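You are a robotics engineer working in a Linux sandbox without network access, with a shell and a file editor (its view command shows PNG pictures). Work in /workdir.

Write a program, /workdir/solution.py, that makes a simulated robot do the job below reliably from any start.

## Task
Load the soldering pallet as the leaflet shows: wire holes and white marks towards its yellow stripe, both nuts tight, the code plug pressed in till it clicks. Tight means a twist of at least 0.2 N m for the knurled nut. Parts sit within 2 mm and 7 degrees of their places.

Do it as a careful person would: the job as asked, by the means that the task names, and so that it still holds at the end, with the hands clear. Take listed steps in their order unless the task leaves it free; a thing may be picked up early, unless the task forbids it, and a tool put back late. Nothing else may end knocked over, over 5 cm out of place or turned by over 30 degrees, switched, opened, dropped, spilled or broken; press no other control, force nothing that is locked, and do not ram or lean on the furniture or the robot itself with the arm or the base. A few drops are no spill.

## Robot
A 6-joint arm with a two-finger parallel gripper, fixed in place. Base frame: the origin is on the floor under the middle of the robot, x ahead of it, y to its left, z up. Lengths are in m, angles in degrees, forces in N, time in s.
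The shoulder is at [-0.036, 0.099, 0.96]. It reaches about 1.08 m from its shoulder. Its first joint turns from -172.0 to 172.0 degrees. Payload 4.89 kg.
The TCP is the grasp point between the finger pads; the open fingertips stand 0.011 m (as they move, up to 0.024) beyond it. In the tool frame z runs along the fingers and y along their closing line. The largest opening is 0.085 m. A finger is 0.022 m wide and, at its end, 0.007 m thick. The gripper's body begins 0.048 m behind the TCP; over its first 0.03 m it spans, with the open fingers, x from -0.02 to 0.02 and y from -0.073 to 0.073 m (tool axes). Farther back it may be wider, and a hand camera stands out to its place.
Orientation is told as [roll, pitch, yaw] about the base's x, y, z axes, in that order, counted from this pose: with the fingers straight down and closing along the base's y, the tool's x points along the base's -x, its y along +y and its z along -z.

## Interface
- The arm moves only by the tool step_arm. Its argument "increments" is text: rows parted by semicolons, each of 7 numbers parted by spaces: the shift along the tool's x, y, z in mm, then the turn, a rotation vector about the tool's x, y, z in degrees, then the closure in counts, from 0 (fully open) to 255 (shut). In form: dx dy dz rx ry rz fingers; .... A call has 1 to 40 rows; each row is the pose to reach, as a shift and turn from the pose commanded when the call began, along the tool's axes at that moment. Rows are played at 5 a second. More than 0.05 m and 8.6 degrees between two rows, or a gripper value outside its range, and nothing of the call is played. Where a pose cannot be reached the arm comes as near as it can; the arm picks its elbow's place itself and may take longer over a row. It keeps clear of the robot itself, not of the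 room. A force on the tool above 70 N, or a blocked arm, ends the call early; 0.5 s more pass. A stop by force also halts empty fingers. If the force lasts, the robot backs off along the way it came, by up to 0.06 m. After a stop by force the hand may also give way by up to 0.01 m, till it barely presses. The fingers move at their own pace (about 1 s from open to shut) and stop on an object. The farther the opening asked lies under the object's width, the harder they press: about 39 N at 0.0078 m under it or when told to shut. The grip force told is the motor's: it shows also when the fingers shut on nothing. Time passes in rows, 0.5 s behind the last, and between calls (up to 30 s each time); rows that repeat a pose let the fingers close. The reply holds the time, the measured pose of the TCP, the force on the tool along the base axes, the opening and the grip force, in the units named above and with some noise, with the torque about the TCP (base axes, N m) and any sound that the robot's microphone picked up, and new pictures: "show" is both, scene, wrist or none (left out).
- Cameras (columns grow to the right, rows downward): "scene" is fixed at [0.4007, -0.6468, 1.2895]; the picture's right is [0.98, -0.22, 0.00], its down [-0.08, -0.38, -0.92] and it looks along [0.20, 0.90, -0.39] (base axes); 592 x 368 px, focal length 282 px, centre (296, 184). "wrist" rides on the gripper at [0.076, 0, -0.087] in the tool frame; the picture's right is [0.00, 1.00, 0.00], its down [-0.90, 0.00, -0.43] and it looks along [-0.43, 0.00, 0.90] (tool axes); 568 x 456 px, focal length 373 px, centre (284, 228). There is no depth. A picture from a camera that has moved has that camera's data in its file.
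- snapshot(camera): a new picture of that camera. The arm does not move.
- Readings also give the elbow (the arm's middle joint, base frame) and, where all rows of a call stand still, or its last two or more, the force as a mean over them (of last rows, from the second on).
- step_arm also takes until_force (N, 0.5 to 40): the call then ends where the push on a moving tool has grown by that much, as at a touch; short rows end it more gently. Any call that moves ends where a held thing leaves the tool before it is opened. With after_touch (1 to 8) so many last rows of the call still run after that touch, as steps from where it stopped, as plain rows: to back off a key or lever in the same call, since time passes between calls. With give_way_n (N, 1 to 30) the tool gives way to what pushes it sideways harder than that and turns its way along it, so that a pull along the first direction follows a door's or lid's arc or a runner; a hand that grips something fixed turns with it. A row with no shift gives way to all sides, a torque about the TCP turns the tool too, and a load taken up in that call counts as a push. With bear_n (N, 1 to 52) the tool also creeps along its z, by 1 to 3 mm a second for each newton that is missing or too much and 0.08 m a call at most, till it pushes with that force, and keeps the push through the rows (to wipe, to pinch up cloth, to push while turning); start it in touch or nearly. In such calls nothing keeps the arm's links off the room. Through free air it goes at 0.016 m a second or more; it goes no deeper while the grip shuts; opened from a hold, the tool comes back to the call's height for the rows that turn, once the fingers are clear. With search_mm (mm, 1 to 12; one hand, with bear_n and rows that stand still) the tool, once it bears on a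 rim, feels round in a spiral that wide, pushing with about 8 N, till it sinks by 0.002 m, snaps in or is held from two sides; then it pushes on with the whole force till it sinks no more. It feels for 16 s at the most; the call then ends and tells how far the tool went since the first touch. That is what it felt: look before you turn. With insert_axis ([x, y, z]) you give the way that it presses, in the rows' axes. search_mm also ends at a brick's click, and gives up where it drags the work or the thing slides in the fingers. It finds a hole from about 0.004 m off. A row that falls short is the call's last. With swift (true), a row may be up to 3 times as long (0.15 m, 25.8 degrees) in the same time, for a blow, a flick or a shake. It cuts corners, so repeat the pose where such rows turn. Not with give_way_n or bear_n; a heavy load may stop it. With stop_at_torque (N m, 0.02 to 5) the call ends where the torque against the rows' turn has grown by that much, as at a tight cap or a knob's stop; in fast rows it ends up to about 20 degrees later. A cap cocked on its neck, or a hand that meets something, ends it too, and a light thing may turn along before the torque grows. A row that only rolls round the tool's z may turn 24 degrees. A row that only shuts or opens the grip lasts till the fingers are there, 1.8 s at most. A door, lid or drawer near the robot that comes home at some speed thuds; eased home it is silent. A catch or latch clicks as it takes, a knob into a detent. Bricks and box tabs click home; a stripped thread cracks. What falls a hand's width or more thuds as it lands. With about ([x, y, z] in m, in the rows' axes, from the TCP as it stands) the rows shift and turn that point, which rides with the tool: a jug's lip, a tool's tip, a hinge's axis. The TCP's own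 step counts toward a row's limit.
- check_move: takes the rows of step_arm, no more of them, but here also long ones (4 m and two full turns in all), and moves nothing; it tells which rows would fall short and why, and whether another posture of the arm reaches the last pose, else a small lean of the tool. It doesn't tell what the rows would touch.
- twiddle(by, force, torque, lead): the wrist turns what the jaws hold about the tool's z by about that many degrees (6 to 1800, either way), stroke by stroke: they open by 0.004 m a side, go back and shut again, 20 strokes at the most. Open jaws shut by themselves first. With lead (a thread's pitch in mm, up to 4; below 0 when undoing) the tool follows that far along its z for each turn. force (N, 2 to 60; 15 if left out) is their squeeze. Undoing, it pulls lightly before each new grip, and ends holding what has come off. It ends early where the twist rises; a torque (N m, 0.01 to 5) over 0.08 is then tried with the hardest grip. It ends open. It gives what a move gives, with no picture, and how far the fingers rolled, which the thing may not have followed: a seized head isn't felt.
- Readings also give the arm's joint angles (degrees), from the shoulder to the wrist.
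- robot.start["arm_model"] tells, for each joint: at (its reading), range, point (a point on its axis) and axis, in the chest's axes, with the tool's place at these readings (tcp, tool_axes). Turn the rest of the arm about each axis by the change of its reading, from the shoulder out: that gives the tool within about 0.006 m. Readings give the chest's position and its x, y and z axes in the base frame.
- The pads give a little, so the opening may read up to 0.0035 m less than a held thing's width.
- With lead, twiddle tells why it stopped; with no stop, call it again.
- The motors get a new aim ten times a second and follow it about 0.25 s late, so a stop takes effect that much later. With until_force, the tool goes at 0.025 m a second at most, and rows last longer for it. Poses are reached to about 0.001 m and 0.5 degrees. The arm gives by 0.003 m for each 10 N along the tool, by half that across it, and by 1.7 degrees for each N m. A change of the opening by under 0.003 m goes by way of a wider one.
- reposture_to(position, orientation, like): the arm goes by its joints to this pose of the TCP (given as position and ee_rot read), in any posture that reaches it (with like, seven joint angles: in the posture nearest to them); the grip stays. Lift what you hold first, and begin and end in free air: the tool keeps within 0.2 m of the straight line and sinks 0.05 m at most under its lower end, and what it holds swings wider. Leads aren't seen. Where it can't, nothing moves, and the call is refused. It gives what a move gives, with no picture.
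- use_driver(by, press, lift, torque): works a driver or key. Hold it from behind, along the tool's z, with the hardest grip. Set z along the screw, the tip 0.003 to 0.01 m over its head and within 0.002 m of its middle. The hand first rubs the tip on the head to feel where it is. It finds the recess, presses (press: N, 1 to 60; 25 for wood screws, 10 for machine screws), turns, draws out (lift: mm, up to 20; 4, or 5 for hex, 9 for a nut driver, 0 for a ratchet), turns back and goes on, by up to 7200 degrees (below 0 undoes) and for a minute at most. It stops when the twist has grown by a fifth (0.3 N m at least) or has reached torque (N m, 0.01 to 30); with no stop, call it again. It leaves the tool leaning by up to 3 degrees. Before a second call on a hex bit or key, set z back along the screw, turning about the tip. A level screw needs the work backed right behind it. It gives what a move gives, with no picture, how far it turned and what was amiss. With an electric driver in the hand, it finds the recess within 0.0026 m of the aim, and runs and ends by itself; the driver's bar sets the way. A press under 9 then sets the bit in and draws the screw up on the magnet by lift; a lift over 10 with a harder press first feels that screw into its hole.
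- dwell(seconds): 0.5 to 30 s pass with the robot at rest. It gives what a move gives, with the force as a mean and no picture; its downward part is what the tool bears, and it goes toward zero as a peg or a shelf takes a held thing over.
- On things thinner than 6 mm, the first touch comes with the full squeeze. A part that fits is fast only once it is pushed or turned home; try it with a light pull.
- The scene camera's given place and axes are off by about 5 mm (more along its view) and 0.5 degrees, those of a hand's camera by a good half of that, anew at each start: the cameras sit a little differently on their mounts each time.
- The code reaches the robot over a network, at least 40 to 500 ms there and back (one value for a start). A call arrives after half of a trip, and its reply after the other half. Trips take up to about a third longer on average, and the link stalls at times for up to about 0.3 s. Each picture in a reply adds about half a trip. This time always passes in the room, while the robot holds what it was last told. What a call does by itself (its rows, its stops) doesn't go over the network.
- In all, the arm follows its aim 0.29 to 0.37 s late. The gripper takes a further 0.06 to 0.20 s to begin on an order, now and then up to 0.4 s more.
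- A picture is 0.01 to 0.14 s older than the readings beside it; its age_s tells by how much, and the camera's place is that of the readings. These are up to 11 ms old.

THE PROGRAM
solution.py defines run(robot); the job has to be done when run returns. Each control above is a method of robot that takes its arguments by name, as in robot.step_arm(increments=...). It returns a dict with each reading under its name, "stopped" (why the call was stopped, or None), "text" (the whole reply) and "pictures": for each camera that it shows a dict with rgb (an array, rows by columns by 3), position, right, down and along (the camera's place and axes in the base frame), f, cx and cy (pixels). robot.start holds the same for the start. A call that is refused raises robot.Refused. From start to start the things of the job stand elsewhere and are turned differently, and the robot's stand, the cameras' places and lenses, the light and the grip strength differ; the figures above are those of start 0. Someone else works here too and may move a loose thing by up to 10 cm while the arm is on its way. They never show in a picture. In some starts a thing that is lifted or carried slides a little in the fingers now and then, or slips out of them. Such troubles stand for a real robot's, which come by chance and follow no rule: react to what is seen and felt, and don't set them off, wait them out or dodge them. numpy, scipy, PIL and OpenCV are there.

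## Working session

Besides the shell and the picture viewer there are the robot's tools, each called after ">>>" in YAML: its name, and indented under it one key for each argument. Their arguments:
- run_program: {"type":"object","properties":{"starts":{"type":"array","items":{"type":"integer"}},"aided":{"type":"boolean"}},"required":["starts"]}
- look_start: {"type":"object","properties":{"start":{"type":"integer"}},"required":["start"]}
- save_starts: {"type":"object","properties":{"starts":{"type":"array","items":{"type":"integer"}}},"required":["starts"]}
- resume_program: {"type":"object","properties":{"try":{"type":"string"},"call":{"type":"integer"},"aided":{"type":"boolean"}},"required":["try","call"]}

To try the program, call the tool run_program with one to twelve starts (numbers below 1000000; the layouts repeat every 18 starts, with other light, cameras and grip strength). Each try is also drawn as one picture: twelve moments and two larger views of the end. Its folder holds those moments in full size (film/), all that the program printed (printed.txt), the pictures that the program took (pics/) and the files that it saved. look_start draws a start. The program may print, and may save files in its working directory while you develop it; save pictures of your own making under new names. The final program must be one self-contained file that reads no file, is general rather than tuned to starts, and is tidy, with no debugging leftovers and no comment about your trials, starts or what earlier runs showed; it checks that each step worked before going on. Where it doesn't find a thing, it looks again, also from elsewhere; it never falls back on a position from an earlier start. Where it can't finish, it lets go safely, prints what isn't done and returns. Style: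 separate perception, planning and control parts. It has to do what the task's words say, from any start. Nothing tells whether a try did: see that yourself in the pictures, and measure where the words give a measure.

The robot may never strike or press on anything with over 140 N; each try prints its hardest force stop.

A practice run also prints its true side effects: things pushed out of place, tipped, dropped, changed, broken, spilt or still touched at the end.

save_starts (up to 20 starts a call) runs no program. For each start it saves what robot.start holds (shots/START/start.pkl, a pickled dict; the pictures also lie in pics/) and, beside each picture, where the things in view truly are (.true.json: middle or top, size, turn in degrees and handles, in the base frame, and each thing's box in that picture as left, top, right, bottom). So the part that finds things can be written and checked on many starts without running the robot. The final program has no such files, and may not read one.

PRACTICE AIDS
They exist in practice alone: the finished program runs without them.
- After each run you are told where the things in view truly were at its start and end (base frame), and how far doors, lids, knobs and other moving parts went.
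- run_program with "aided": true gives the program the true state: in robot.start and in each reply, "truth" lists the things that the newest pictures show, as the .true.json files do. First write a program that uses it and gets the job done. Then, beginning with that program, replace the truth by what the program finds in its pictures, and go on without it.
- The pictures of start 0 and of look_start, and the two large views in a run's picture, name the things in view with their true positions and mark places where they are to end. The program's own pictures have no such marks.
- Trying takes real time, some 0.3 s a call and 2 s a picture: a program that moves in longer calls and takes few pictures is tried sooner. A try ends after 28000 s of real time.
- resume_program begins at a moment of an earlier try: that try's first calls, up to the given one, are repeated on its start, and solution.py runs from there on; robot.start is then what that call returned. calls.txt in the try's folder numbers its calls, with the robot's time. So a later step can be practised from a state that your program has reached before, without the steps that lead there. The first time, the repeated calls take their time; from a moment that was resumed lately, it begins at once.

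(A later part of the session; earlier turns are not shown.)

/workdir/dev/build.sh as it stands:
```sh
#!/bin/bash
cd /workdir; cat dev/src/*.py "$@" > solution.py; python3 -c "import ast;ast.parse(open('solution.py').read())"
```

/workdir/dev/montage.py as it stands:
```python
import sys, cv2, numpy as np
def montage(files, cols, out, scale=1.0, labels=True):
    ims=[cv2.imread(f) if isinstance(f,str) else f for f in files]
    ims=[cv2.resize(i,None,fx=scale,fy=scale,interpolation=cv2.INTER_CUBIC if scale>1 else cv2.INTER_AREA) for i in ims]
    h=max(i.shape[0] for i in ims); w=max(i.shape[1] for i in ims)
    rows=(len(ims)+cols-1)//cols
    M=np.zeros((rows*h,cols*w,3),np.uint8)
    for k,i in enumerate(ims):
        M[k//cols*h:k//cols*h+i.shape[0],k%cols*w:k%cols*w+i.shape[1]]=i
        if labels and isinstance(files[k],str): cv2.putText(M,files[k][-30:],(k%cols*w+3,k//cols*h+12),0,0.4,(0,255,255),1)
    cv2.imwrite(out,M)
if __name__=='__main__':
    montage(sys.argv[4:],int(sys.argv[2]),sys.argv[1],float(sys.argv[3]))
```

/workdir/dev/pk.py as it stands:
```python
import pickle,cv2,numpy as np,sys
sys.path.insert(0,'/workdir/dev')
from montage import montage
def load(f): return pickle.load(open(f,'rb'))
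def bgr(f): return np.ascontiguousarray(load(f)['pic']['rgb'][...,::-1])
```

>>> run_program:
  starts: [17,14]
  aided: true

```text
start 17: the program ran to its end; ended at 225 s after 54 calls; force stops 0; side effects: none; picture: runs/008_start17/film.png
truly, at the start (base frame, m): screw terminal middle [0.516, 0.583, 0.751], turned 88.0 degrees; cube relay middle [0.708, 0.593, 0.748], turned -12.0 degrees; relay board middle [0.601, 0.511, 0.754], turned -95.0 degrees; screw terminal middle [0.523, 0.665, 0.751], turned -17.0 degrees; cube relay middle [0.764, 0.644, 0.748], turned -176.0 degrees; relay board middle [0.594, 0.431, 0.754], turned 85.0 degrees; screw terminal middle [0.84, 0.42, 0.751], turned 12.0 degrees; cube relay middle [0.819, 0.584, 0.751], turned -1.0 degrees; relay board middle [0.587, 0.352, 0.754], turned -95.0 degrees; clamp bar middle [0.567, 0.123, 0.761], turned -87.0 degrees; knurled nut middle [0.595, 0.317, 0.749], turned -173.0 degrees; knurled nut middle [0.516, 0.409, 0.746], turned 71.0 degrees; code plug middle [0.728, 0.049, 0.757], turned 94.0 degrees; plug carton middle [0.542, 0.075, 0.748], turned -85.0 degrees; blue mailer left inner wall middle [0.635, 0.023, 0.741], turned to 0.0 degrees (shut 90.0, open 0.0); blue mailer left wall top middle [0.635, -0.009, 0.741], turned to 0.0 degrees (shut 90.0, open 0.0)
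truly, at the end (base frame, m): screw terminal middle [0.516, 0.583, 0.751], turned 88.0 degrees; cube relay middle [0.708, 0.593, 0.748], turned -12.0 degrees; relay board middle [0.601, 0.511, 0.754], turned -95.0 degrees; screw terminal middle [0.523, 0.665, 0.751], turned -17.0 degrees; cube relay middle [0.764, 0.644, 0.748], turned -176.0 degrees; relay board middle [0.594, 0.431, 0.754], turned 85.0 degrees; screw terminal middle [0.84, 0.42, 0.751], turned 12.0 degrees; cube relay middle [0.819, 0.584, 0.751], turned -1.0 degrees; relay board middle [0.587, 0.352, 0.754], turned -95.0 degrees; clamp bar middle [0.567, 0.123, 0.761], turned -87.0 degrees; knurled nut middle [0.595, 0.317, 0.749], turned -173.0 degrees; knurled nut middle [0.516, 0.409, 0.746], turned 71.0 degrees; clamp parts block middle [0.674, 0.218, 0.747], turned -93.0 degrees; plug carton middle [0.542, 0.075, 0.748], turned -85.0 degrees; blue mailer left inner wall middle [0.635, 0.023, 0.741], turned to 0.0 degrees (shut 90.0, open 0.0); blue mailer left wall top middle [0.635, -0.009, 0.741], turned to 0.0 degrees (shut 90.0, open 0.0)
truly, parts that move: blue mailer left inner wall turns from 90 (shut) to 0 (open) degrees: 0 at the start, 0 to 0 on the way, 0 at the end; blue mailer left wall top turns from 90 (shut) to 0 (open) degrees: 0 at the start, 0 to 0 on the way, 0 at the end; blue mailer left back ear turns from 90 (shut) to 0 (open) degrees: 0 at the start, 0 to 0 on the way, 0 at the end; blue mailer left front ear turns from 90 (shut) to 0 (open) degrees: -0 at the start, -0 to -0 on the way, -0 at the end
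pallet [0.721 0.434 0.74 ] [103. 281.] 0
leaflets [([0.284, 0.021, 0.133], -88.0)]
{'screw terminal': 3, 'cube relay': 3, 'relay board': 3, 'knurled nut': 2, 'code plug': 1, 'clamp bar': 1}

start 14: the program ran to its end; ended at 223 s after 54 calls; force stops 0; side effects: none; picture: runs/008_start14/film.png
truly, at the start (base frame, m): screw terminal middle [0.496, 0.504, 0.746], turned -103.0 degrees; cube relay middle [0.734, 0.457, 0.751], turned -4.0 degrees; relay board middle [0.55, 0.377, 0.754], turned -90.0 degrees; screw terminal middle [0.725, 0.514, 0.746], turned -47.0 degrees; cube relay middle [0.467, 0.532, 0.751], turned -173.0 degrees; relay board middle [0.55, 0.297, 0.754], turned 90.0 degrees; screw terminal middle [0.494, 0.545, 0.746], turned -69.0 degrees; cube relay middle [0.468, 0.41, 0.751], turned 58.0 degrees; relay board middle [0.551, 0.217, 0.754], turned -90.0 degrees; clamp bar middle [0.727, -0.007, 0.746], turned -1.0 degrees; code plug middle [0.464, 0.195, 0.757], turned 28.0 degrees; red board tray middle [-0.015, 0.63, 0.766], turned 0.0 degrees
truly, at the end (base frame, m): relay board middle [0.55, 0.377, 0.754], turned -90.0 degrees; relay board middle [0.55, 0.297, 0.754], turned 90.0 degrees; relay board middle [0.551, 0.217, 0.754], turned -90.0 degrees; clamp bar middle [0.727, -0.007, 0.746], turned -1.0 degrees; knurled nut middle [0.572, 0.119, 0.761], turned 53.0 degrees; knurled nut middle [0.747, 0.106, 0.761], turned -56.0 degrees; clamp parts block middle [0.612, 0.074, 0.747], turned -88.0 degrees; board case middle [0.755, -0.09, 0.748], turned -6.0 degrees; leaflet middle [0.895, 0.236, 0.873], turned -92.0 degrees; soldering pallet middle [0.675, 0.285, 0.766], turned -90.0 degrees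; blue mailer left inner wall middle [0.585, -0.127, 0.741], turned to 0.0 degrees (shut 90.0, open 0.0); small board rest middle [0.55, 0.297, 0.746], turned -90.0 degrees; plug carton middle [0.492, -0.075, 0.748], turned -85.0 degrees; blue mailer left wall top middle [0.585, -0.159, 0.741], turned to 0.0 degrees (shut 90.0, open 0.0); blue mailer left back ear middle [0.67, -0.2, 0.741], turned to 0.0 degrees (shut 90.0, open 0.0); blue mailer left lid wing middle [0.756, -0.211, 0.741], turned to 0.0 degrees (shut 90.0, open 0.0)
truly, parts that move: blue mailer left inner wall turns from 90 (shut) to 0 (open) degrees: 0 at the start, 0 to 0 on the way, 0 at the end; blue mailer left wall top turns from 90 (shut) to 0 (open) degrees: 0 at the start, 0 to 0 on the way, 0 at the end; blue mailer left outer wall turns from 90 (shut) to 0 (open) degrees: -0 at the start, -0 to -0 on the way, -0 at the end; blue mailer left front ear turns from 90 (shut) to 0 (open) degrees: -0 at the start, -0 to -0 on the way, -0 at the end; blue mailer left back ear turns from 90 (shut) to 0 (open) degrees: 0 at the start, 0 to 0 on the way, 0 at the end; blue mailer left lid wing turns from 90 (shut) to 0 (open) degrees: 0 at the start, 0 to 0 on the way, 0 at the end; blue mailer back wall turns from 90 (shut) to 0 (open) degrees: -0 at the start, -0 to -0 on the way, -0 at the end
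pallet [0.669 0.284 0.74 ] [102. 280.] 0
leaflets [([0.226, -0.048, 0.133], -92.0)]
{'screw terminal': 3, 'cube relay': 3, 'relay board': 3, 'knurled nut': 2, 'code plug': 1, 'clamp bar': 1}
```

```bash
cd /workdir; mkdir -p data; cp runs/008_start17/data.pkl data/17.pkl; cp runs/008_start14/data.pkl data/14.pkl
cat >> dev/pk.py <<'E'
def dataset(s):
    d=load('/workdir/data/%s.pkl'%s)
    for v in d['shots'].values(): v['pic']['rgb']=cv2.imdecode(v['pic']['rgb'],1)
    return d
def shot(d,n): return np.ascontiguousarray(d['shots'][n]['pic']['rgb'][...,::-1])
def closeup(d,n,s=45):
    im=shot(d,n)[176-s:176+s,284-s:284+s].copy(); return im
E
python3 - <<'E'
import sys; sys.path.insert(0,'dev')
from pk import *
a=dataset(14); b=dataset(17)
ims=[closeup(a,'terminal%d_%d'%(i,k)) for i in range(3) for k in range(3)]+[closeup(b,'relay%d_%d'%(i,k)) for i in range(2) for k in range(3)]+[closeup(b,'nut0_%d'%k) for k in range(3)]
montage([cv2.rotate(i,cv2.ROTATE_180) for i in ims],6,'view/a.png',3)
montage([shot(b,'survey%d'%i)[:330] for i in range(8)]+[shot(b,'bar0_%d'%i)[:330] for i in range(3)],4,'view/b.png',.8)
E
```

```text
(no output)
```

View /workdir/view/a.png

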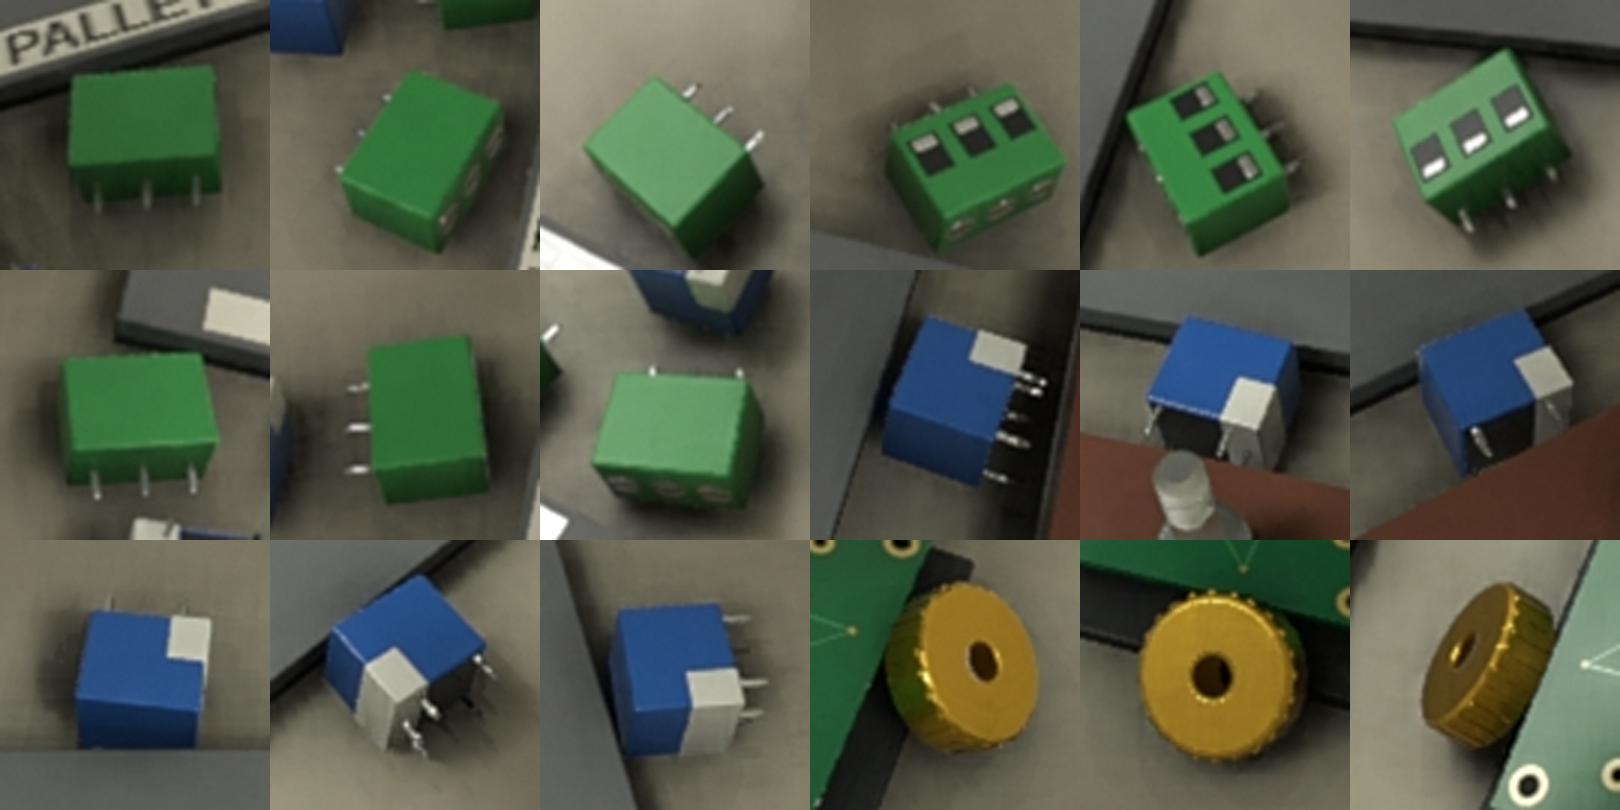

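View /workdir/view/b.png

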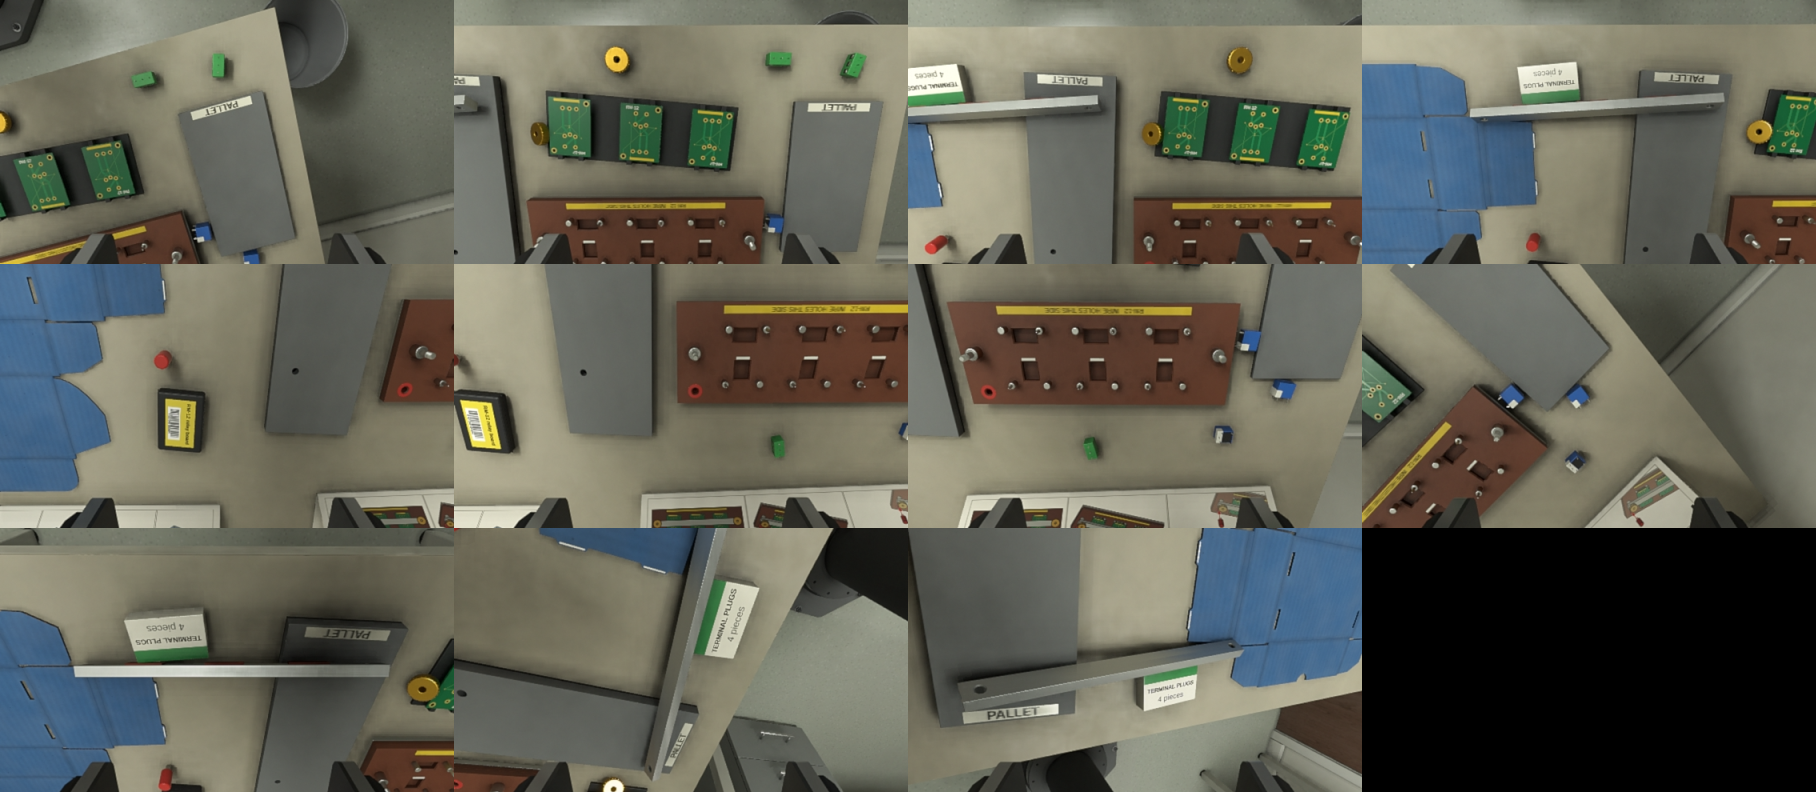

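>>> run_program:
  starts: [18,19,20,21,22,23,24,25]
  aided: true

```text
start 18: the program ran to its end; ended at 216 s after 54 calls; force stops 0; side effects: none; picture: runs/009_start18/film.png
truly, at the start (base frame, m): screw terminal middle [0.525, 0.529, 0.751], turned 36.0 degrees; cube relay middle [0.417, 0.526, 0.751], turned -71.0 degrees; relay board middle [0.479, 0.461, 0.754], turned -87.0 degrees; screw terminal middle [0.744, 0.468, 0.751], turned 165.0 degrees; cube relay middle [0.418, 0.601, 0.751], turned -53.0 degrees; relay board middle [0.484, 0.381, 0.754], turned 93.0 degrees; screw terminal middle [0.722, 0.33, 0.751], turned -72.0 degrees; relay board middle [0.489, 0.293, 0.754], turned -86.0 degrees; clamp bar middle [0.565, 0.188, 0.761], turned 5.0 degrees; knurled nut middle [0.502, 0.399, 0.761], turned -146.0 degrees; knurled nut middle [0.47, 0.238, 0.746], turned 103.0 degrees; code plug middle [0.532, 0.037, 0.757], turned 43.0 degrees; clamp parts block middle [0.561, 0.159, 0.747], turned -85.0 degrees; small board rest middle [0.484, 0.381, 0.746], turned -87.0 degrees; plug carton middle [0.442, 0.025, 0.748], turned -85.0 degrees; soldering pallet middle [0.625, 0.385, 0.766], turned -90.0 degrees
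truly, at the end (base frame, m): screw terminal middle [0.525, 0.529, 0.751], turned 36.0 degrees; cube relay middle [0.417, 0.526, 0.751], turned -71.0 degrees; relay board middle [0.479, 0.461, 0.754], turned -87.0 degrees; screw terminal middle [0.744, 0.468, 0.751], turned 165.0 degrees; cube relay middle [0.418, 0.601, 0.751], turned -53.0 degrees; relay board middle [0.484, 0.381, 0.754], turned 93.0 degrees; screw terminal middle [0.722, 0.33, 0.751], turned -72.0 degrees; relay board middle [0.489, 0.293, 0.754], turned -86.0 degrees; clamp bar middle [0.565, 0.188, 0.761], turned 5.0 degrees; knurled nut middle [0.502, 0.399, 0.761], turned -146.0 degrees; knurled nut middle [0.47, 0.238, 0.746], turned 103.0 degrees; code plug middle [0.532, 0.037, 0.757], turned 43.0 degrees; clamp parts block middle [0.561, 0.159, 0.747], turned -85.0 degrees; soldering pallet middle [0.625, 0.385, 0.766], turned -90.0 degrees; small board rest middle [0.484, 0.381, 0.746], turned -87.0 degrees; plug carton middle [0.442, 0.025, 0.748], turned -85.0 degrees
truly, parts that move: blue mailer left inner wall turns from 90 (shut) to 0 (open) degrees: 0 at the start, 0 to 0 on the way, 0 at the end; blue mailer left wall top turns from 90 (shut) to 0 (open) degrees: 0 at the start, 0 to 0 on the way, 0 at the end
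pallet [0.626 0.384 0.74 ] [103. 281.] 0
leaflets [([0.261, 0.039, 0.133], -93.0)]
{'screw terminal': 3, 'cube relay': 3, 'relay board': 3, 'knurled nut': 2, 'code plug': 1, 'clamp bar': 1}

start 19: the program ran to its end; ended at 228 s after 55 calls; force stops 0; side effects: none; picture: runs/009_start19/film.png
truly, at the start (base frame, m): relay board middle [0.617, 0.503, 0.754], turned -91.0 degrees; screw terminal middle [0.538, 0.502, 0.751], turned 144.0 degrees; cube relay middle [0.61, 0.593, 0.759], turned 107.0 degrees; relay board middle [0.616, 0.423, 0.754], turned 89.0 degrees; screw terminal middle [0.855, 0.317, 0.751], turned 11.0 degrees; cube relay middle [0.533, 0.312, 0.751], turned -10.0 degrees; relay board middle [0.615, 0.343, 0.754], turned -91.0 degrees; clamp bar middle [0.721, 0.077, 0.749], turned -8.0 degrees; knurled nut middle [0.553, 0.101, 0.751], turned 144.0 degrees; knurled nut middle [0.493, 0.289, 0.746], turned -96.0 degrees; code plug middle [0.815, 0.266, 0.757], turned -131.0 degrees; small board rest middle [0.616, 0.423, 0.746], turned -91.0 degrees; clamp parts block middle [0.675, 0.16, 0.747], turned -90.0 degrees; plug carton middle [0.542, 0.025, 0.748], turned -85.0 degrees; soldering pallet middle [0.725, 0.385, 0.766], turned -90.0 degrees
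truly, at the end (base frame, m): relay board middle [0.617, 0.503, 0.754], turned -91.0 degrees; screw terminal middle [0.538, 0.502, 0.751], turned 144.0 degrees; cube relay middle [0.61, 0.593, 0.759], turned 107.0 degrees; relay board middle [0.616, 0.423, 0.754], turned 89.0 degrees; cube relay middle [0.533, 0.312, 0.751], turned -10.0 degrees; relay board middle [0.615, 0.343, 0.754], turned -91.0 degrees; clamp bar middle [0.721, 0.077, 0.749], turned -8.0 degrees; knurled nut middle [0.553, 0.101, 0.751], turned 144.0 degrees; knurled nut middle [0.493, 0.289, 0.746], turned -96.0 degrees; clamp parts block middle [0.675, 0.16, 0.747], turned -90.0 degrees; board case middle [0.805, 0.01, 0.748], turned -6.0 degrees; blue mailer left inner wall middle [0.635, -0.027, 0.741], turned to 0.0 degrees (shut 90.0, open 0.0); plug carton middle [0.542, 0.025, 0.748], turned -85.0 degrees; soldering pallet middle [0.725, 0.385, 0.766], turned -90.0 degrees; blue mailer left wall top middle [0.635, -0.059, 0.741], turned to 0.0 degrees (shut 90.0, open 0.0); blue mailer left back ear middle [0.72, -0.1, 0.741], turned to 0.0 degrees (shut 90.0, open 0.0)
truly, parts that move: blue mailer left inner wall turns from 90 (shut) to 0 (open) degrees: 0 at the start, 0 to 0 on the way, 0 at the end; blue mailer left wall top turns from 90 (shut) to 0 (open) degrees: 0 at the start, 0 to 0 on the way, 0 at the end; blue mailer left outer wall turns from 90 (shut) to 0 (open) degrees: -0 at the start, -0 to -0 on the way, -0 at the end; blue mailer left front ear turns from 90 (shut) to 0 (open) degrees: -0 at the start, -0 to -0 on the way, -0 at the end; blue mailer left back ear turns from 90 (shut) to 0 (open) degrees: 0 at the start, 0 to 0 on the way, 0 at the end
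pallet [0.721 0.386 0.74 ] [102. 276.] 0
leaflets [([0.269, -0.084, 0.133], -93.0)]
{'screw terminal': 3, 'cube relay': 3, 'relay board': 3, 'knurled nut': 2, 'code plug': 1, 'clamp bar': 1}

start 20: the program ran to its end; ended at 235 s after 54 calls; force stops 0; side effects: none; picture: runs/009_start20/film.png
truly, at the start (base frame, m): screw terminal middle [0.302, 0.741, 0.751], turned -159.0 degrees; relay board middle [0.358, 0.555, 0.754], turned -94.0 degrees; relay board middle [0.354, 0.485, 0.759], turned 86.0 degrees; relay board middle [0.347, 0.396, 0.754], turned -94.0 degrees; clamp bar middle [0.486, 0.259, 0.761], turned -3.0 degrees; knurled nut middle [0.297, 0.307, 0.746], turned -143.0 degrees; knurled nut middle [0.348, 0.504, 0.753], turned 105.0 degrees; small board rest middle [0.352, 0.476, 0.746], turned -94.0 degrees
truly, at the end (base frame, m): relay board middle [0.358, 0.555, 0.754], turned -94.0 degrees; relay board middle [0.347, 0.396, 0.754], turned -94.0 degrees; clamp bar middle [0.486, 0.259, 0.761], turned -3.0 degrees; knurled nut middle [0.297, 0.307, 0.746], turned -143.0 degrees; clamp parts block middle [0.479, 0.231, 0.747], turned -93.0 degrees; soldering pallet middle [0.525, 0.485, 0.766], turned -90.0 degrees; small board rest middle [0.352, 0.476, 0.746], turned -94.0 degrees; board case middle [0.605, 0.11, 0.748], turned -6.0 degrees; plug carton middle [0.342, 0.125, 0.748], turned -85.0 degrees; blue mailer left inner wall middle [0.435, 0.073, 0.741], turned to 0.0 degrees (shut 90.0, open 0.0); leaflet middle [0.773, 0.466, 0.873], turned -88.0 degrees; blue mailer left wall top middle [0.435, 0.041, 0.741], turned to 0.0 degrees (shut 90.0, open 0.0); blue mailer left outer wall middle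 [0.435, 0.008, 0.741], turned to -0.0 degrees (shut 90.0, open 0.0); blue mailer left back ear middle [0.52, 0.0, 0.741], turned to 0.0 degrees (shut 90.0, open 0.0); blue mailer left front ear middle [0.35, 0.0, 0.741], turned to -0.0 degrees (shut 90.0, open 0.0); blue mailer left lid wing middle [0.606, -0.011, 0.741], turned to 0.0 degrees (shut 90.0, open 0.0)
truly, parts that move: blue mailer left inner wall turns from 90 (shut) to 0 (open) degrees: 0 at the start, 0 to 0 on the way, 0 at the end; blue mailer left back ear turns from 90 (shut) to 0 (open) degrees: 0 at the start, 0 to 0 on the way, 0 at the end; blue mailer left wall top turns from 90 (shut) to 0 (open) degrees: 0 at the start, 0 to 0 on the way, 0 at the end; blue mailer left outer wall turns from 90 (shut) to 0 (open) degrees: -0 at the start, -0 to -0 on the way, -0 at the end; blue mailer left front ear turns from 90 (shut) to 0 (open) degrees: -0 at the start, -0 to -0 on the way, -0 at the end; blue mailer left lid wing turns from 90 (shut) to 0 (open) degrees: 0 at the start, 0 to 0 on the way, 0 at the end; blue mailer front wall turns from 90 (shut) to 0 (open) degrees: 0 at the start, 0 to 0 on the way, 0 at the end; blue mailer back wall turns from 90 (shut) to 0 (open) degrees: -0 at the start, -0 to -0 on the way, -0 at the end
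pallet [0.526 0.485 0.74 ] [ 99. 277.] 0
leaflets [([0.247, -0.019, 0.133], -88.0), ([0.307, -0.54, 0.133], -90.0)]
{'screw terminal': 3, 'cube relay': 3, 'relay board': 3, 'knurled nut': 2, 'code plug': 1, 'clamp bar': 1}

start 21: the program ran to its end; ended at 213 s after 54 calls; force stops 0; side effects: none; picture: runs/009_start21/film.png
truly, at the start (base frame, m): screw terminal middle [0.61, 0.715, 0.756], turned 117.0 degrees; cube relay middle [0.472, 0.728, 0.748], turned 105.0 degrees; relay board middle [0.466, 0.514, 0.754], turned -90.0 degrees; screw terminal middle [0.538, 0.526, 0.751], turned 92.0 degrees; cube relay middle [0.4, 0.65, 0.751], turned 171.0 degrees; relay board middle [0.466, 0.434, 0.754], turned 90.0 degrees; screw terminal middle [0.45, 0.572, 0.751], turned -32.0 degrees; cube relay middle [0.757, 0.518, 0.751], turned -154.0 degrees; relay board middle [0.466, 0.354, 0.754], turned -90.0 degrees; clamp bar middle [0.643, 0.072, 0.756], turned 65.0 degrees; knurled nut middle [0.669, 0.245, 0.752], turned 5.0 degrees; knurled nut middle [0.541, 0.252, 0.746], turned 95.0 degrees; code plug middle [0.709, 0.29, 0.757], turned -27.0 degrees; small board rest middle [0.466, 0.434, 0.746], turned -90.0 degrees
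truly, at the end (base frame, m): screw terminal middle [0.61, 0.715, 0.756], turned 117.0 degrees; cube relay middle [0.472, 0.728, 0.748], turned 105.0 degrees; relay board middle [0.466, 0.514, 0.754], turned -90.0 degrees; screw terminal middle [0.538, 0.526, 0.751], turned 92.0 degrees; cube relay middle [0.4, 0.65, 0.751], turned 171.0 degrees; relay board middle [0.466, 0.434, 0.754], turned 90.0 degrees; cube relay middle [0.757, 0.518, 0.751], turned -154.0 degrees; relay board middle [0.466, 0.354, 0.754], turned -90.0 degrees; clamp bar middle [0.643, 0.072, 0.756], turned 65.0 degrees; knurled nut middle [0.669, 0.245, 0.752], turned 5.0 degrees; knurled nut middle [0.541, 0.252, 0.746], turned 95.0 degrees; code plug middle [0.709, 0.29, 0.757], turned -27.0 degrees; clamp parts block middle [0.57, 0.186, 0.747], turned -89.0 degrees; board case middle [0.705, 0.06, 0.748], turned -6.0 degrees; blue mailer left inner wall middle [0.535, 0.023, 0.742], turned to -0.0 degrees (shut 90.0, open 0.0); blue mailer left wall top middle [0.535, -0.009, 0.742], turned to 0.0 degrees (shut 90.0, open 0.0)
truly, parts that move: blue mailer left inner wall turns from 90 (shut) to 0 (open) degrees: -0 at the start, -0 to -0 on the way, -0 at the end; blue mailer left wall top turns from 90 (shut) to 0 (open) degrees: 0 at the start, 0 to 0 on the way, 0 at the end; blue mailer left lid wing turns from 90 (shut) to 0 (open) degrees: 0 at the start, 0 to 0 on the way, 0 at the end; blue mailer left back ear turns from 90 (shut) to 0 (open) degrees: 0 at the start, 0 to 0 on the way, 0 at the end
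pallet [0.627 0.437 0.74 ] [278. 100.] 90
leaflets [([0.274, -0.052, 0.133], -88.0)]
{'screw terminal': 3, 'cube relay': 3, 'relay board': 3, 'knurled nut': 2, 'code plug': 1, 'clamp bar': 1}

start 22: the program ran to its end; ended at 239 s after 55 calls; force stops 0; side effects: none; picture: runs/009_start22/film.png
truly, at the start (base frame, m): relay board middle [0.51, 0.553, 0.754], turned -88.0 degrees; relay board middle [0.512, 0.473, 0.754], turned 92.0 degrees; relay board middle [0.515, 0.393, 0.754], turned -88.0 degrees; clamp bar middle [0.581, 0.238, 0.761], turned 0.0 degrees; knurled nut middle [0.745, 0.183, 0.746], turned 115.0 degrees; knurled nut middle [0.522, 0.28, 0.746], turned -34.0 degrees; blue mailer left inner wall middle [0.535, 0.023, 0.741], turned to 0.0 degrees (shut 90.0, open 0.0); blue mailer left wall top middle [0.535, -0.009, 0.741], turned to 0.0 degrees (shut 90.0, open 0.0); blue mailer left outer wall middle [0.535, -0.042, 0.741], turned to -0.0 degrees (shut 90.0, open 0.0); blue mailer left back ear middle [0.62, -0.05, 0.741], turned to 0.0 degrees (shut 90.0, open 0.0); plug carton middle [0.442, 0.075, 0.748], turned -85.0 degrees; blue mailer left front ear middle [0.45, -0.05, 0.741], turned to -0.0 degrees (shut 90.0, open 0.0); board case middle [0.705, 0.06, 0.748], turned -6.0 degrees; blue mailer left lid wing middle [0.706, -0.061, 0.741], turned to 0.0 degrees (shut 90.0, open 0.0); clamp parts block middle [0.575, 0.21, 0.747], turned -90.0 degrees; blue mailer middle [0.535, -0.165, 0.741], turned -90.0 degrees
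truly, at the end (base frame, m): relay board middle [0.51, 0.553, 0.754], turned -88.0 degrees; cube relay middle [0.427, 0.401, 0.751], turned 144.0 degrees; relay board middle [0.512, 0.473, 0.754], turned 92.0 degrees; relay board middle [0.515, 0.393, 0.754], turned -88.0 degrees; clamp bar middle [0.581, 0.238, 0.761], turned 0.0 degrees; knurled nut middle [0.522, 0.28, 0.746], turned -34.0 degrees; code plug middle [0.467, 0.289, 0.757], turned -156.0 degrees; clamp parts block middle [0.575, 0.21, 0.747], turned -90.0 degrees; soldering pallet middle [0.625, 0.435, 0.766], turned -90.0 degrees; small board rest middle [0.512, 0.473, 0.746], turned -88.0 degrees; plug carton middle [0.442, 0.075, 0.748], turned -85.0 degrees; leaflet middle [0.871, 0.439, 0.873], turned -90.0 degrees; board case middle [0.705, 0.06, 0.748], turned -6.0 degrees; blue mailer left inner wall middle [0.535, 0.023, 0.741], turned to 0.0 degrees (shut 90.0, open 0.0); blue mailer left wall top middle [0.535, -0.009, 0.741], turned to 0.0 degrees (shut 90.0, open 0.0); flat parts block middle [0.555, 0.657, 0.744], turned -90.0 degrees
truly, parts that move: blue mailer left inner wall turns from 90 (shut) to 0 (open) degrees: 0 at the start, 0 to 0 on the way, 0 at the end; blue mailer left wall top turns from 90 (shut) to 0 (open) degrees: 0 at the start, 0 to 0 on the way, 0 at the end; blue mailer left outer wall turns from 90 (shut) to 0 (open) degrees: -0 at the start, -0 to -0 on the way, -0 at the end; blue mailer left back ear turns from 90 (shut) to 0 (open) degrees: 0 at the start, 0 to 0 on the way, 0 at the end; blue mailer left front ear turns from 90 (shut) to 0 (open) degrees: -0 at the start, -0 to -0 on the way, -0 at the end; blue mailer left lid wing turns from 90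 (shut) to 0 (open) degrees: 0 at the start, 0 to 0 on the way, 0 at the end; blue mailer back wall turns from 90 (shut) to 0 (open) degrees: -0 at the start, -0 to -0 on the way, -0 at the end; blue mailer lid turns from 90 (shut) to 0 (open) degrees: -0 at the start, -0 to -0 on the way, -0 at the end
pallet [0.623 0.43  0.74 ] [100. 276.] 0
leaflets [([0.248, 0.009, 0.133], -90.0), ([0.31, -0.535, 0.133], -90.0)]
{'screw terminal': 3, 'cube relay': 3, 'relay board': 3, 'knurled nut': 2, 'code plug': 1, 'clamp bar': 1}

start 23: the program ran to its end; ended at 218 s after 54 calls; force stops 0; side effects: none; picture: runs/009_start23/film.png
truly, at the start (base frame, m): screw terminal middle [0.614, 0.612, 0.755], turned -125.0 degrees; cube relay middle [0.75, 0.574, 0.751], turned 170.0 degrees; relay board middle [0.547, 0.408, 0.754], turned -102.0 degrees; screw terminal middle [0.773, 0.409, 0.751], turned -31.0 degrees; cube relay middle [0.794, 0.515, 0.751], turned 42.0 degrees; relay board middle [0.531, 0.33, 0.754], turned 78.0 degrees; screw terminal middle [0.613, 0.512, 0.759], turned -11.0 degrees; cube relay middle [0.473, 0.473, 0.751], turned 166.0 degrees; relay board middle [0.515, 0.251, 0.754], turned -102.0 degrees; clamp bar middle [0.706, -0.011, 0.746], turned 168.0 degrees; knurled nut middle [0.45, 0.1, 0.746], turned 65.0 degrees; knurled nut middle [0.646, 0.135, 0.761], turned 174.0 degrees; code plug middle [0.447, 0.178, 0.757], turned 64.0 degrees; plug carton middle [0.492, -0.025, 0.748], turned -85.0 degrees; blue mailer left inner wall middle [0.585, -0.077, 0.741], turned to 0.0 degrees (shut 90.0, open 0.0); blue mailer left wall top middle [0.585, -0.109, 0.741], turned to 0.0 degrees (shut 90.0, open 0.0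)
truly, at the end (base frame, m): screw terminal middle [0.614, 0.612, 0.755], turned -125.0 degrees; cube relay middle [0.75, 0.574, 0.751], turned 170.0 degrees; relay board middle [0.547, 0.408, 0.754], turned -102.0 degrees; screw terminal middle [0.773, 0.409, 0.751], turned -31.0 degrees; cube relay middle [0.794, 0.515, 0.751], turned 42.0 degrees; relay board middle [0.531, 0.33, 0.754], turned 78.0 degrees; screw terminal middle [0.613, 0.512, 0.759], turned -11.0 degrees; cube relay middle [0.473, 0.473, 0.751], turned 166.0 degrees; relay board middle [0.515, 0.251, 0.754], turned -102.0 degrees; clamp bar middle [0.706, -0.011, 0.746], turned 168.0 degrees; knurled nut middle [0.45, 0.1, 0.746], turned 65.0 degrees; knurled nut middle [0.646, 0.135, 0.761], turned 174.0 degrees; code plug middle [0.447, 0.178, 0.757], turned 64.0 degrees; clamp parts block middle [0.641, 0.117, 0.747], turned -92.0 degrees; board case middle [0.757, -0.074, 0.748], turned -9.0 degrees; blue mailer left inner wall middle [0.585, -0.077, 0.741], turned to 0.0 degrees (shut 90.0, open 0.0)
truly, parts that move: blue mailer left inner wall turns from 90 (shut) to 0 (open) degrees: 0 at the start, 0 to 0 on the way, 0 at the end; blue mailer left wall top turns from 90 (shut) to 0 (open) degrees: 0 at the start, 0 to 0 on the way, 0 at the end; blue mailer left lid wing turns from 90 (shut) to 0 (open) degrees: 0 at the start, 0 to 0 on the way, 0 at the end; blue mailer left back ear turns from 90 (shut) to 0 (open) degrees: 0 at the start, 0 to 0 on the way, 0 at the end
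pallet [0.675 0.337 0.74 ] [280. 104.] 90
leaflets [([0.266, -0.02, 0.133], -85.0)]
{'screw terminal': 3, 'cube relay': 3, 'relay board': 3, 'knurled nut': 2, 'code plug': 1, 'clamp bar': 1}

start 24: the program ran to its end; ended at 231 s after 54 calls; force stops 0; side effects: none; picture: runs/009_start24/film.png
truly, at the start (base frame, m): cube relay middle [0.485, 0.481, 0.751], turned -42.0 degrees; relay board middle [0.417, 0.514, 0.754], turned -93.0 degrees; screw terminal middle [0.486, 0.528, 0.751], turned 76.0 degrees; cube relay middle [0.483, 0.574, 0.751], turned -177.0 degrees; relay board middle [0.414, 0.434, 0.754], turned 87.0 degrees; screw terminal middle [0.698, 0.508, 0.751], turned 153.0 degrees; relay board middle [0.41, 0.354, 0.754], turned -93.0 degrees; clamp bar middle [0.412, 0.117, 0.76], turned 115.0 degrees; knurled nut middle [0.691, 0.319, 0.746], turned -162.0 degrees; knurled nut middle [0.452, 0.282, 0.746], turned -127.0 degrees; code plug middle [0.544, 0.111, 0.757], turned -125.0 degrees; soldering pallet middle [0.575, 0.435, 0.766], turned -90.0 degrees; small board rest middle [0.414, 0.434, 0.746], turned -93.0 degrees; clamp parts block middle [0.525, 0.21, 0.747], turned -90.0 degrees; leaflet middle [0.848, 0.381, 0.873], turned -92.0 degrees; flat parts block middle [0.5, 0.663, 0.744], turned -90.0 degrees
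truly, at the end (base frame, m): relay board middle [0.417, 0.514, 0.754], turned -93.0 degrees; relay board middle [0.414, 0.434, 0.754], turned 87.0 degrees; relay board middle [0.41, 0.354, 0.754], turned -93.0 degrees; clamp bar middle [0.412, 0.117, 0.76], turned 115.0 degrees; knurled nut middle [0.452, 0.282, 0.746], turned -127.0 degrees; code plug middle [0.544, 0.111, 0.757], turned -125.0 degrees; clamp parts block middle [0.525, 0.21, 0.747], turned -90.0 degrees; plug carton middle [0.392, 0.075, 0.748], turned -85.0 degrees; blue mailer left inner wall middle [0.485, 0.023, 0.742], turned to 0.0 degrees (shut 90.0, open 0.0); blue mailer left wall top middle [0.485, -0.009, 0.741], turned to -0.0 degrees (shut 90.0, open 0.0); small board rest middle [0.414, 0.434, 0.746], turned -93.0 degrees; blue mailer left front ear middle [0.4, -0.05, 0.741], turned to -0.0 degrees (shut 90.0, open 0.0); blue mailer left outer wall middle [0.485, -0.042, 0.741], turned to -0.0 degrees (shut 90.0, open 0.0); board case middle [0.655, 0.06, 0.748], turned -6.0 degrees; soldering pallet middle [0.575, 0.435, 0.766], turned -90.0 degrees; blue mailer left back ear middle [0.57, -0.05, 0.741], turned to -0.0 degrees (shut 90.0, open 0.0)
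truly, parts that move: blue mailer left inner wall turns from 90 (shut) to 0 (open) degrees: 0 at the start, 0 to 0 on the way, 0 at the end; blue mailer left wall top turns from 90 (shut) to 0 (open) degrees: -0 at the start, -0 to -0 on the way, -0 at the end; blue mailer left outer wall turns from 90 (shut) to 0 (open) degrees: -0 at the start, -0 to -0 on the way, -0 at the end; blue mailer left front ear turns from 90 (shut) to 0 (open) degrees: -0 at the start, -0 to -0 on the way, -0 at the end; blue mailer left back ear turns from 90 (shut) to 0 (open) degrees: -0 at the start, -0 to -0 on the way, -0 at the end; blue mailer left lid wing turns from 90 (shut) to 0 (open) degrees: 0 at the start, 0 to 0 on the way, 0 at the end; blue mailer back wall turns from 90 (shut) to 0 (open) degrees: -0 at the start, -0 to -0 on the way, -0 at the end; blue mailer front wall turns from 90 (shut) to 0 (open) degrees: 0 at the start, 0 to 0 on the way, 0 at the end
pallet [0.577 0.435 0.74 ] [278. 101.] 90
leaflets [([0.271, -0.054, 0.133], -92.0)]
{'screw terminal': 3, 'cube relay': 3, 'relay board': 3, 'knurled nut': 2, 'code plug': 1, 'clamp bar': 1}

start 25: the program ran to its end; ended at 219 s after 54 calls; force stops 0; side effects: none; picture: runs/009_start25/film.png
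truly, at the start (base frame, m): relay board middle [0.596, 0.42, 0.754], turned -104.0 degrees; relay board middle [0.576, 0.342, 0.754], turned 76.0 degrees; screw terminal middle [0.809, 0.318, 0.751], turned -49.0 degrees; relay board middle [0.556, 0.265, 0.754], turned -104.0 degrees; clamp bar middle [0.516, 0.425, 0.749], turned 76.0 degrees; knurled nut middle [0.648, 0.015, 0.746], turned -18.0 degrees; knurled nut middle [0.821, 0.361, 0.746], turned 102.0 degrees; code plug middle [0.699, -0.032, 0.757], turned -123.0 degrees; plug carton middle [0.542, -0.025, 0.748], turned -85.0 degrees; clamp parts block middle [0.675, 0.11, 0.747], turned -90.0 degrees; blue mailer left inner wall middle [0.635, -0.077, 0.741], turned to 0.0 degrees (shut 90.0, open 0.0); blue mailer left wall top middle [0.635, -0.109, 0.741], turned to 0.0 degrees (shut 90.0, open 0.0); blue mailer left front ear middle [0.55, -0.15, 0.741], turned to -0.0 degrees (shut 90.0, open 0.0); blue mailer left outer wall middle [0.635, -0.142, 0.741], turned to -0.0 degrees (shut 90.0, open 0.0); small board rest middle [0.576, 0.342, 0.746], turned -104.0 degrees; board case middle [0.805, -0.04, 0.748], turned -6.0 degrees
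truly, at the end (base frame, m): relay board middle [0.596, 0.42, 0.754], turned -104.0 degrees; relay board middle [0.576, 0.342, 0.754], turned 76.0 degrees; cube relay middle [0.526, 0.602, 0.751], turned 69.0 degrees; relay board middle [0.556, 0.265, 0.754], turned -104.0 degrees; clamp bar middle [0.516, 0.425, 0.749], turned 76.0 degrees; knurled nut middle [0.648, 0.015, 0.746], turned -18.0 degrees; flat parts block middle [0.659, 0.552, 0.744], turned -92.0 degrees; small board rest middle [0.576, 0.342, 0.746], turned -104.0 degrees; soldering pallet middle [0.725, 0.335, 0.766], turned -90.0 degrees; clamp parts block middle [0.675, 0.11, 0.747], turned -90.0 degrees
truly, parts that move: blue mailer left inner wall turns from 90 (shut) to 0 (open) degrees: 0 at the start, 0 to 0 on the way, 0 at the end; blue mailer left wall top turns from 90 (shut) to 0 (open) degrees: 0 at the start, 0 to 0 on the way, 0 at the end; blue mailer left front ear turns from 90 (shut) to 0 (open) degrees: -0 at the start, -0 to -0 on the way, -0 at the end; blue mailer left outer wall turns from 90 (shut) to 0 (open) degrees: -0 at the start, -0 to -0 on the way, -0 at the end; blue mailer left back ear turns from 90 (shut) to 0 (open) degrees: 0 at the start, 0 to 0 on the way, 0 at the end; blue mailer left lid wing turns from 90 (shut) to 0 (open) degrees: 0 at the start, 0 to 0 on the way, 0 at the end; blue mailer back wall turns from 90 (shut) to 0 (open) degrees: -0 at the start, -0 to -0 on the way, -0 at the end
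pallet [0.723 0.335 0.74 ] [101. 276.] 0
leaflets [([0.242, 0.008, 0.133], -87.0)]
{'screw terminal': 3, 'cube relay': 3, 'relay board': 3, 'knurled nut': 2, 'code plug': 1, 'clamp bar': 1}
```

```bash
cd /workdir; for s in 18 19 20 21 22 23 24 25; do cp runs/009_start$s/data.pkl data/$s.pkl; done
```

```text
(no output)
```

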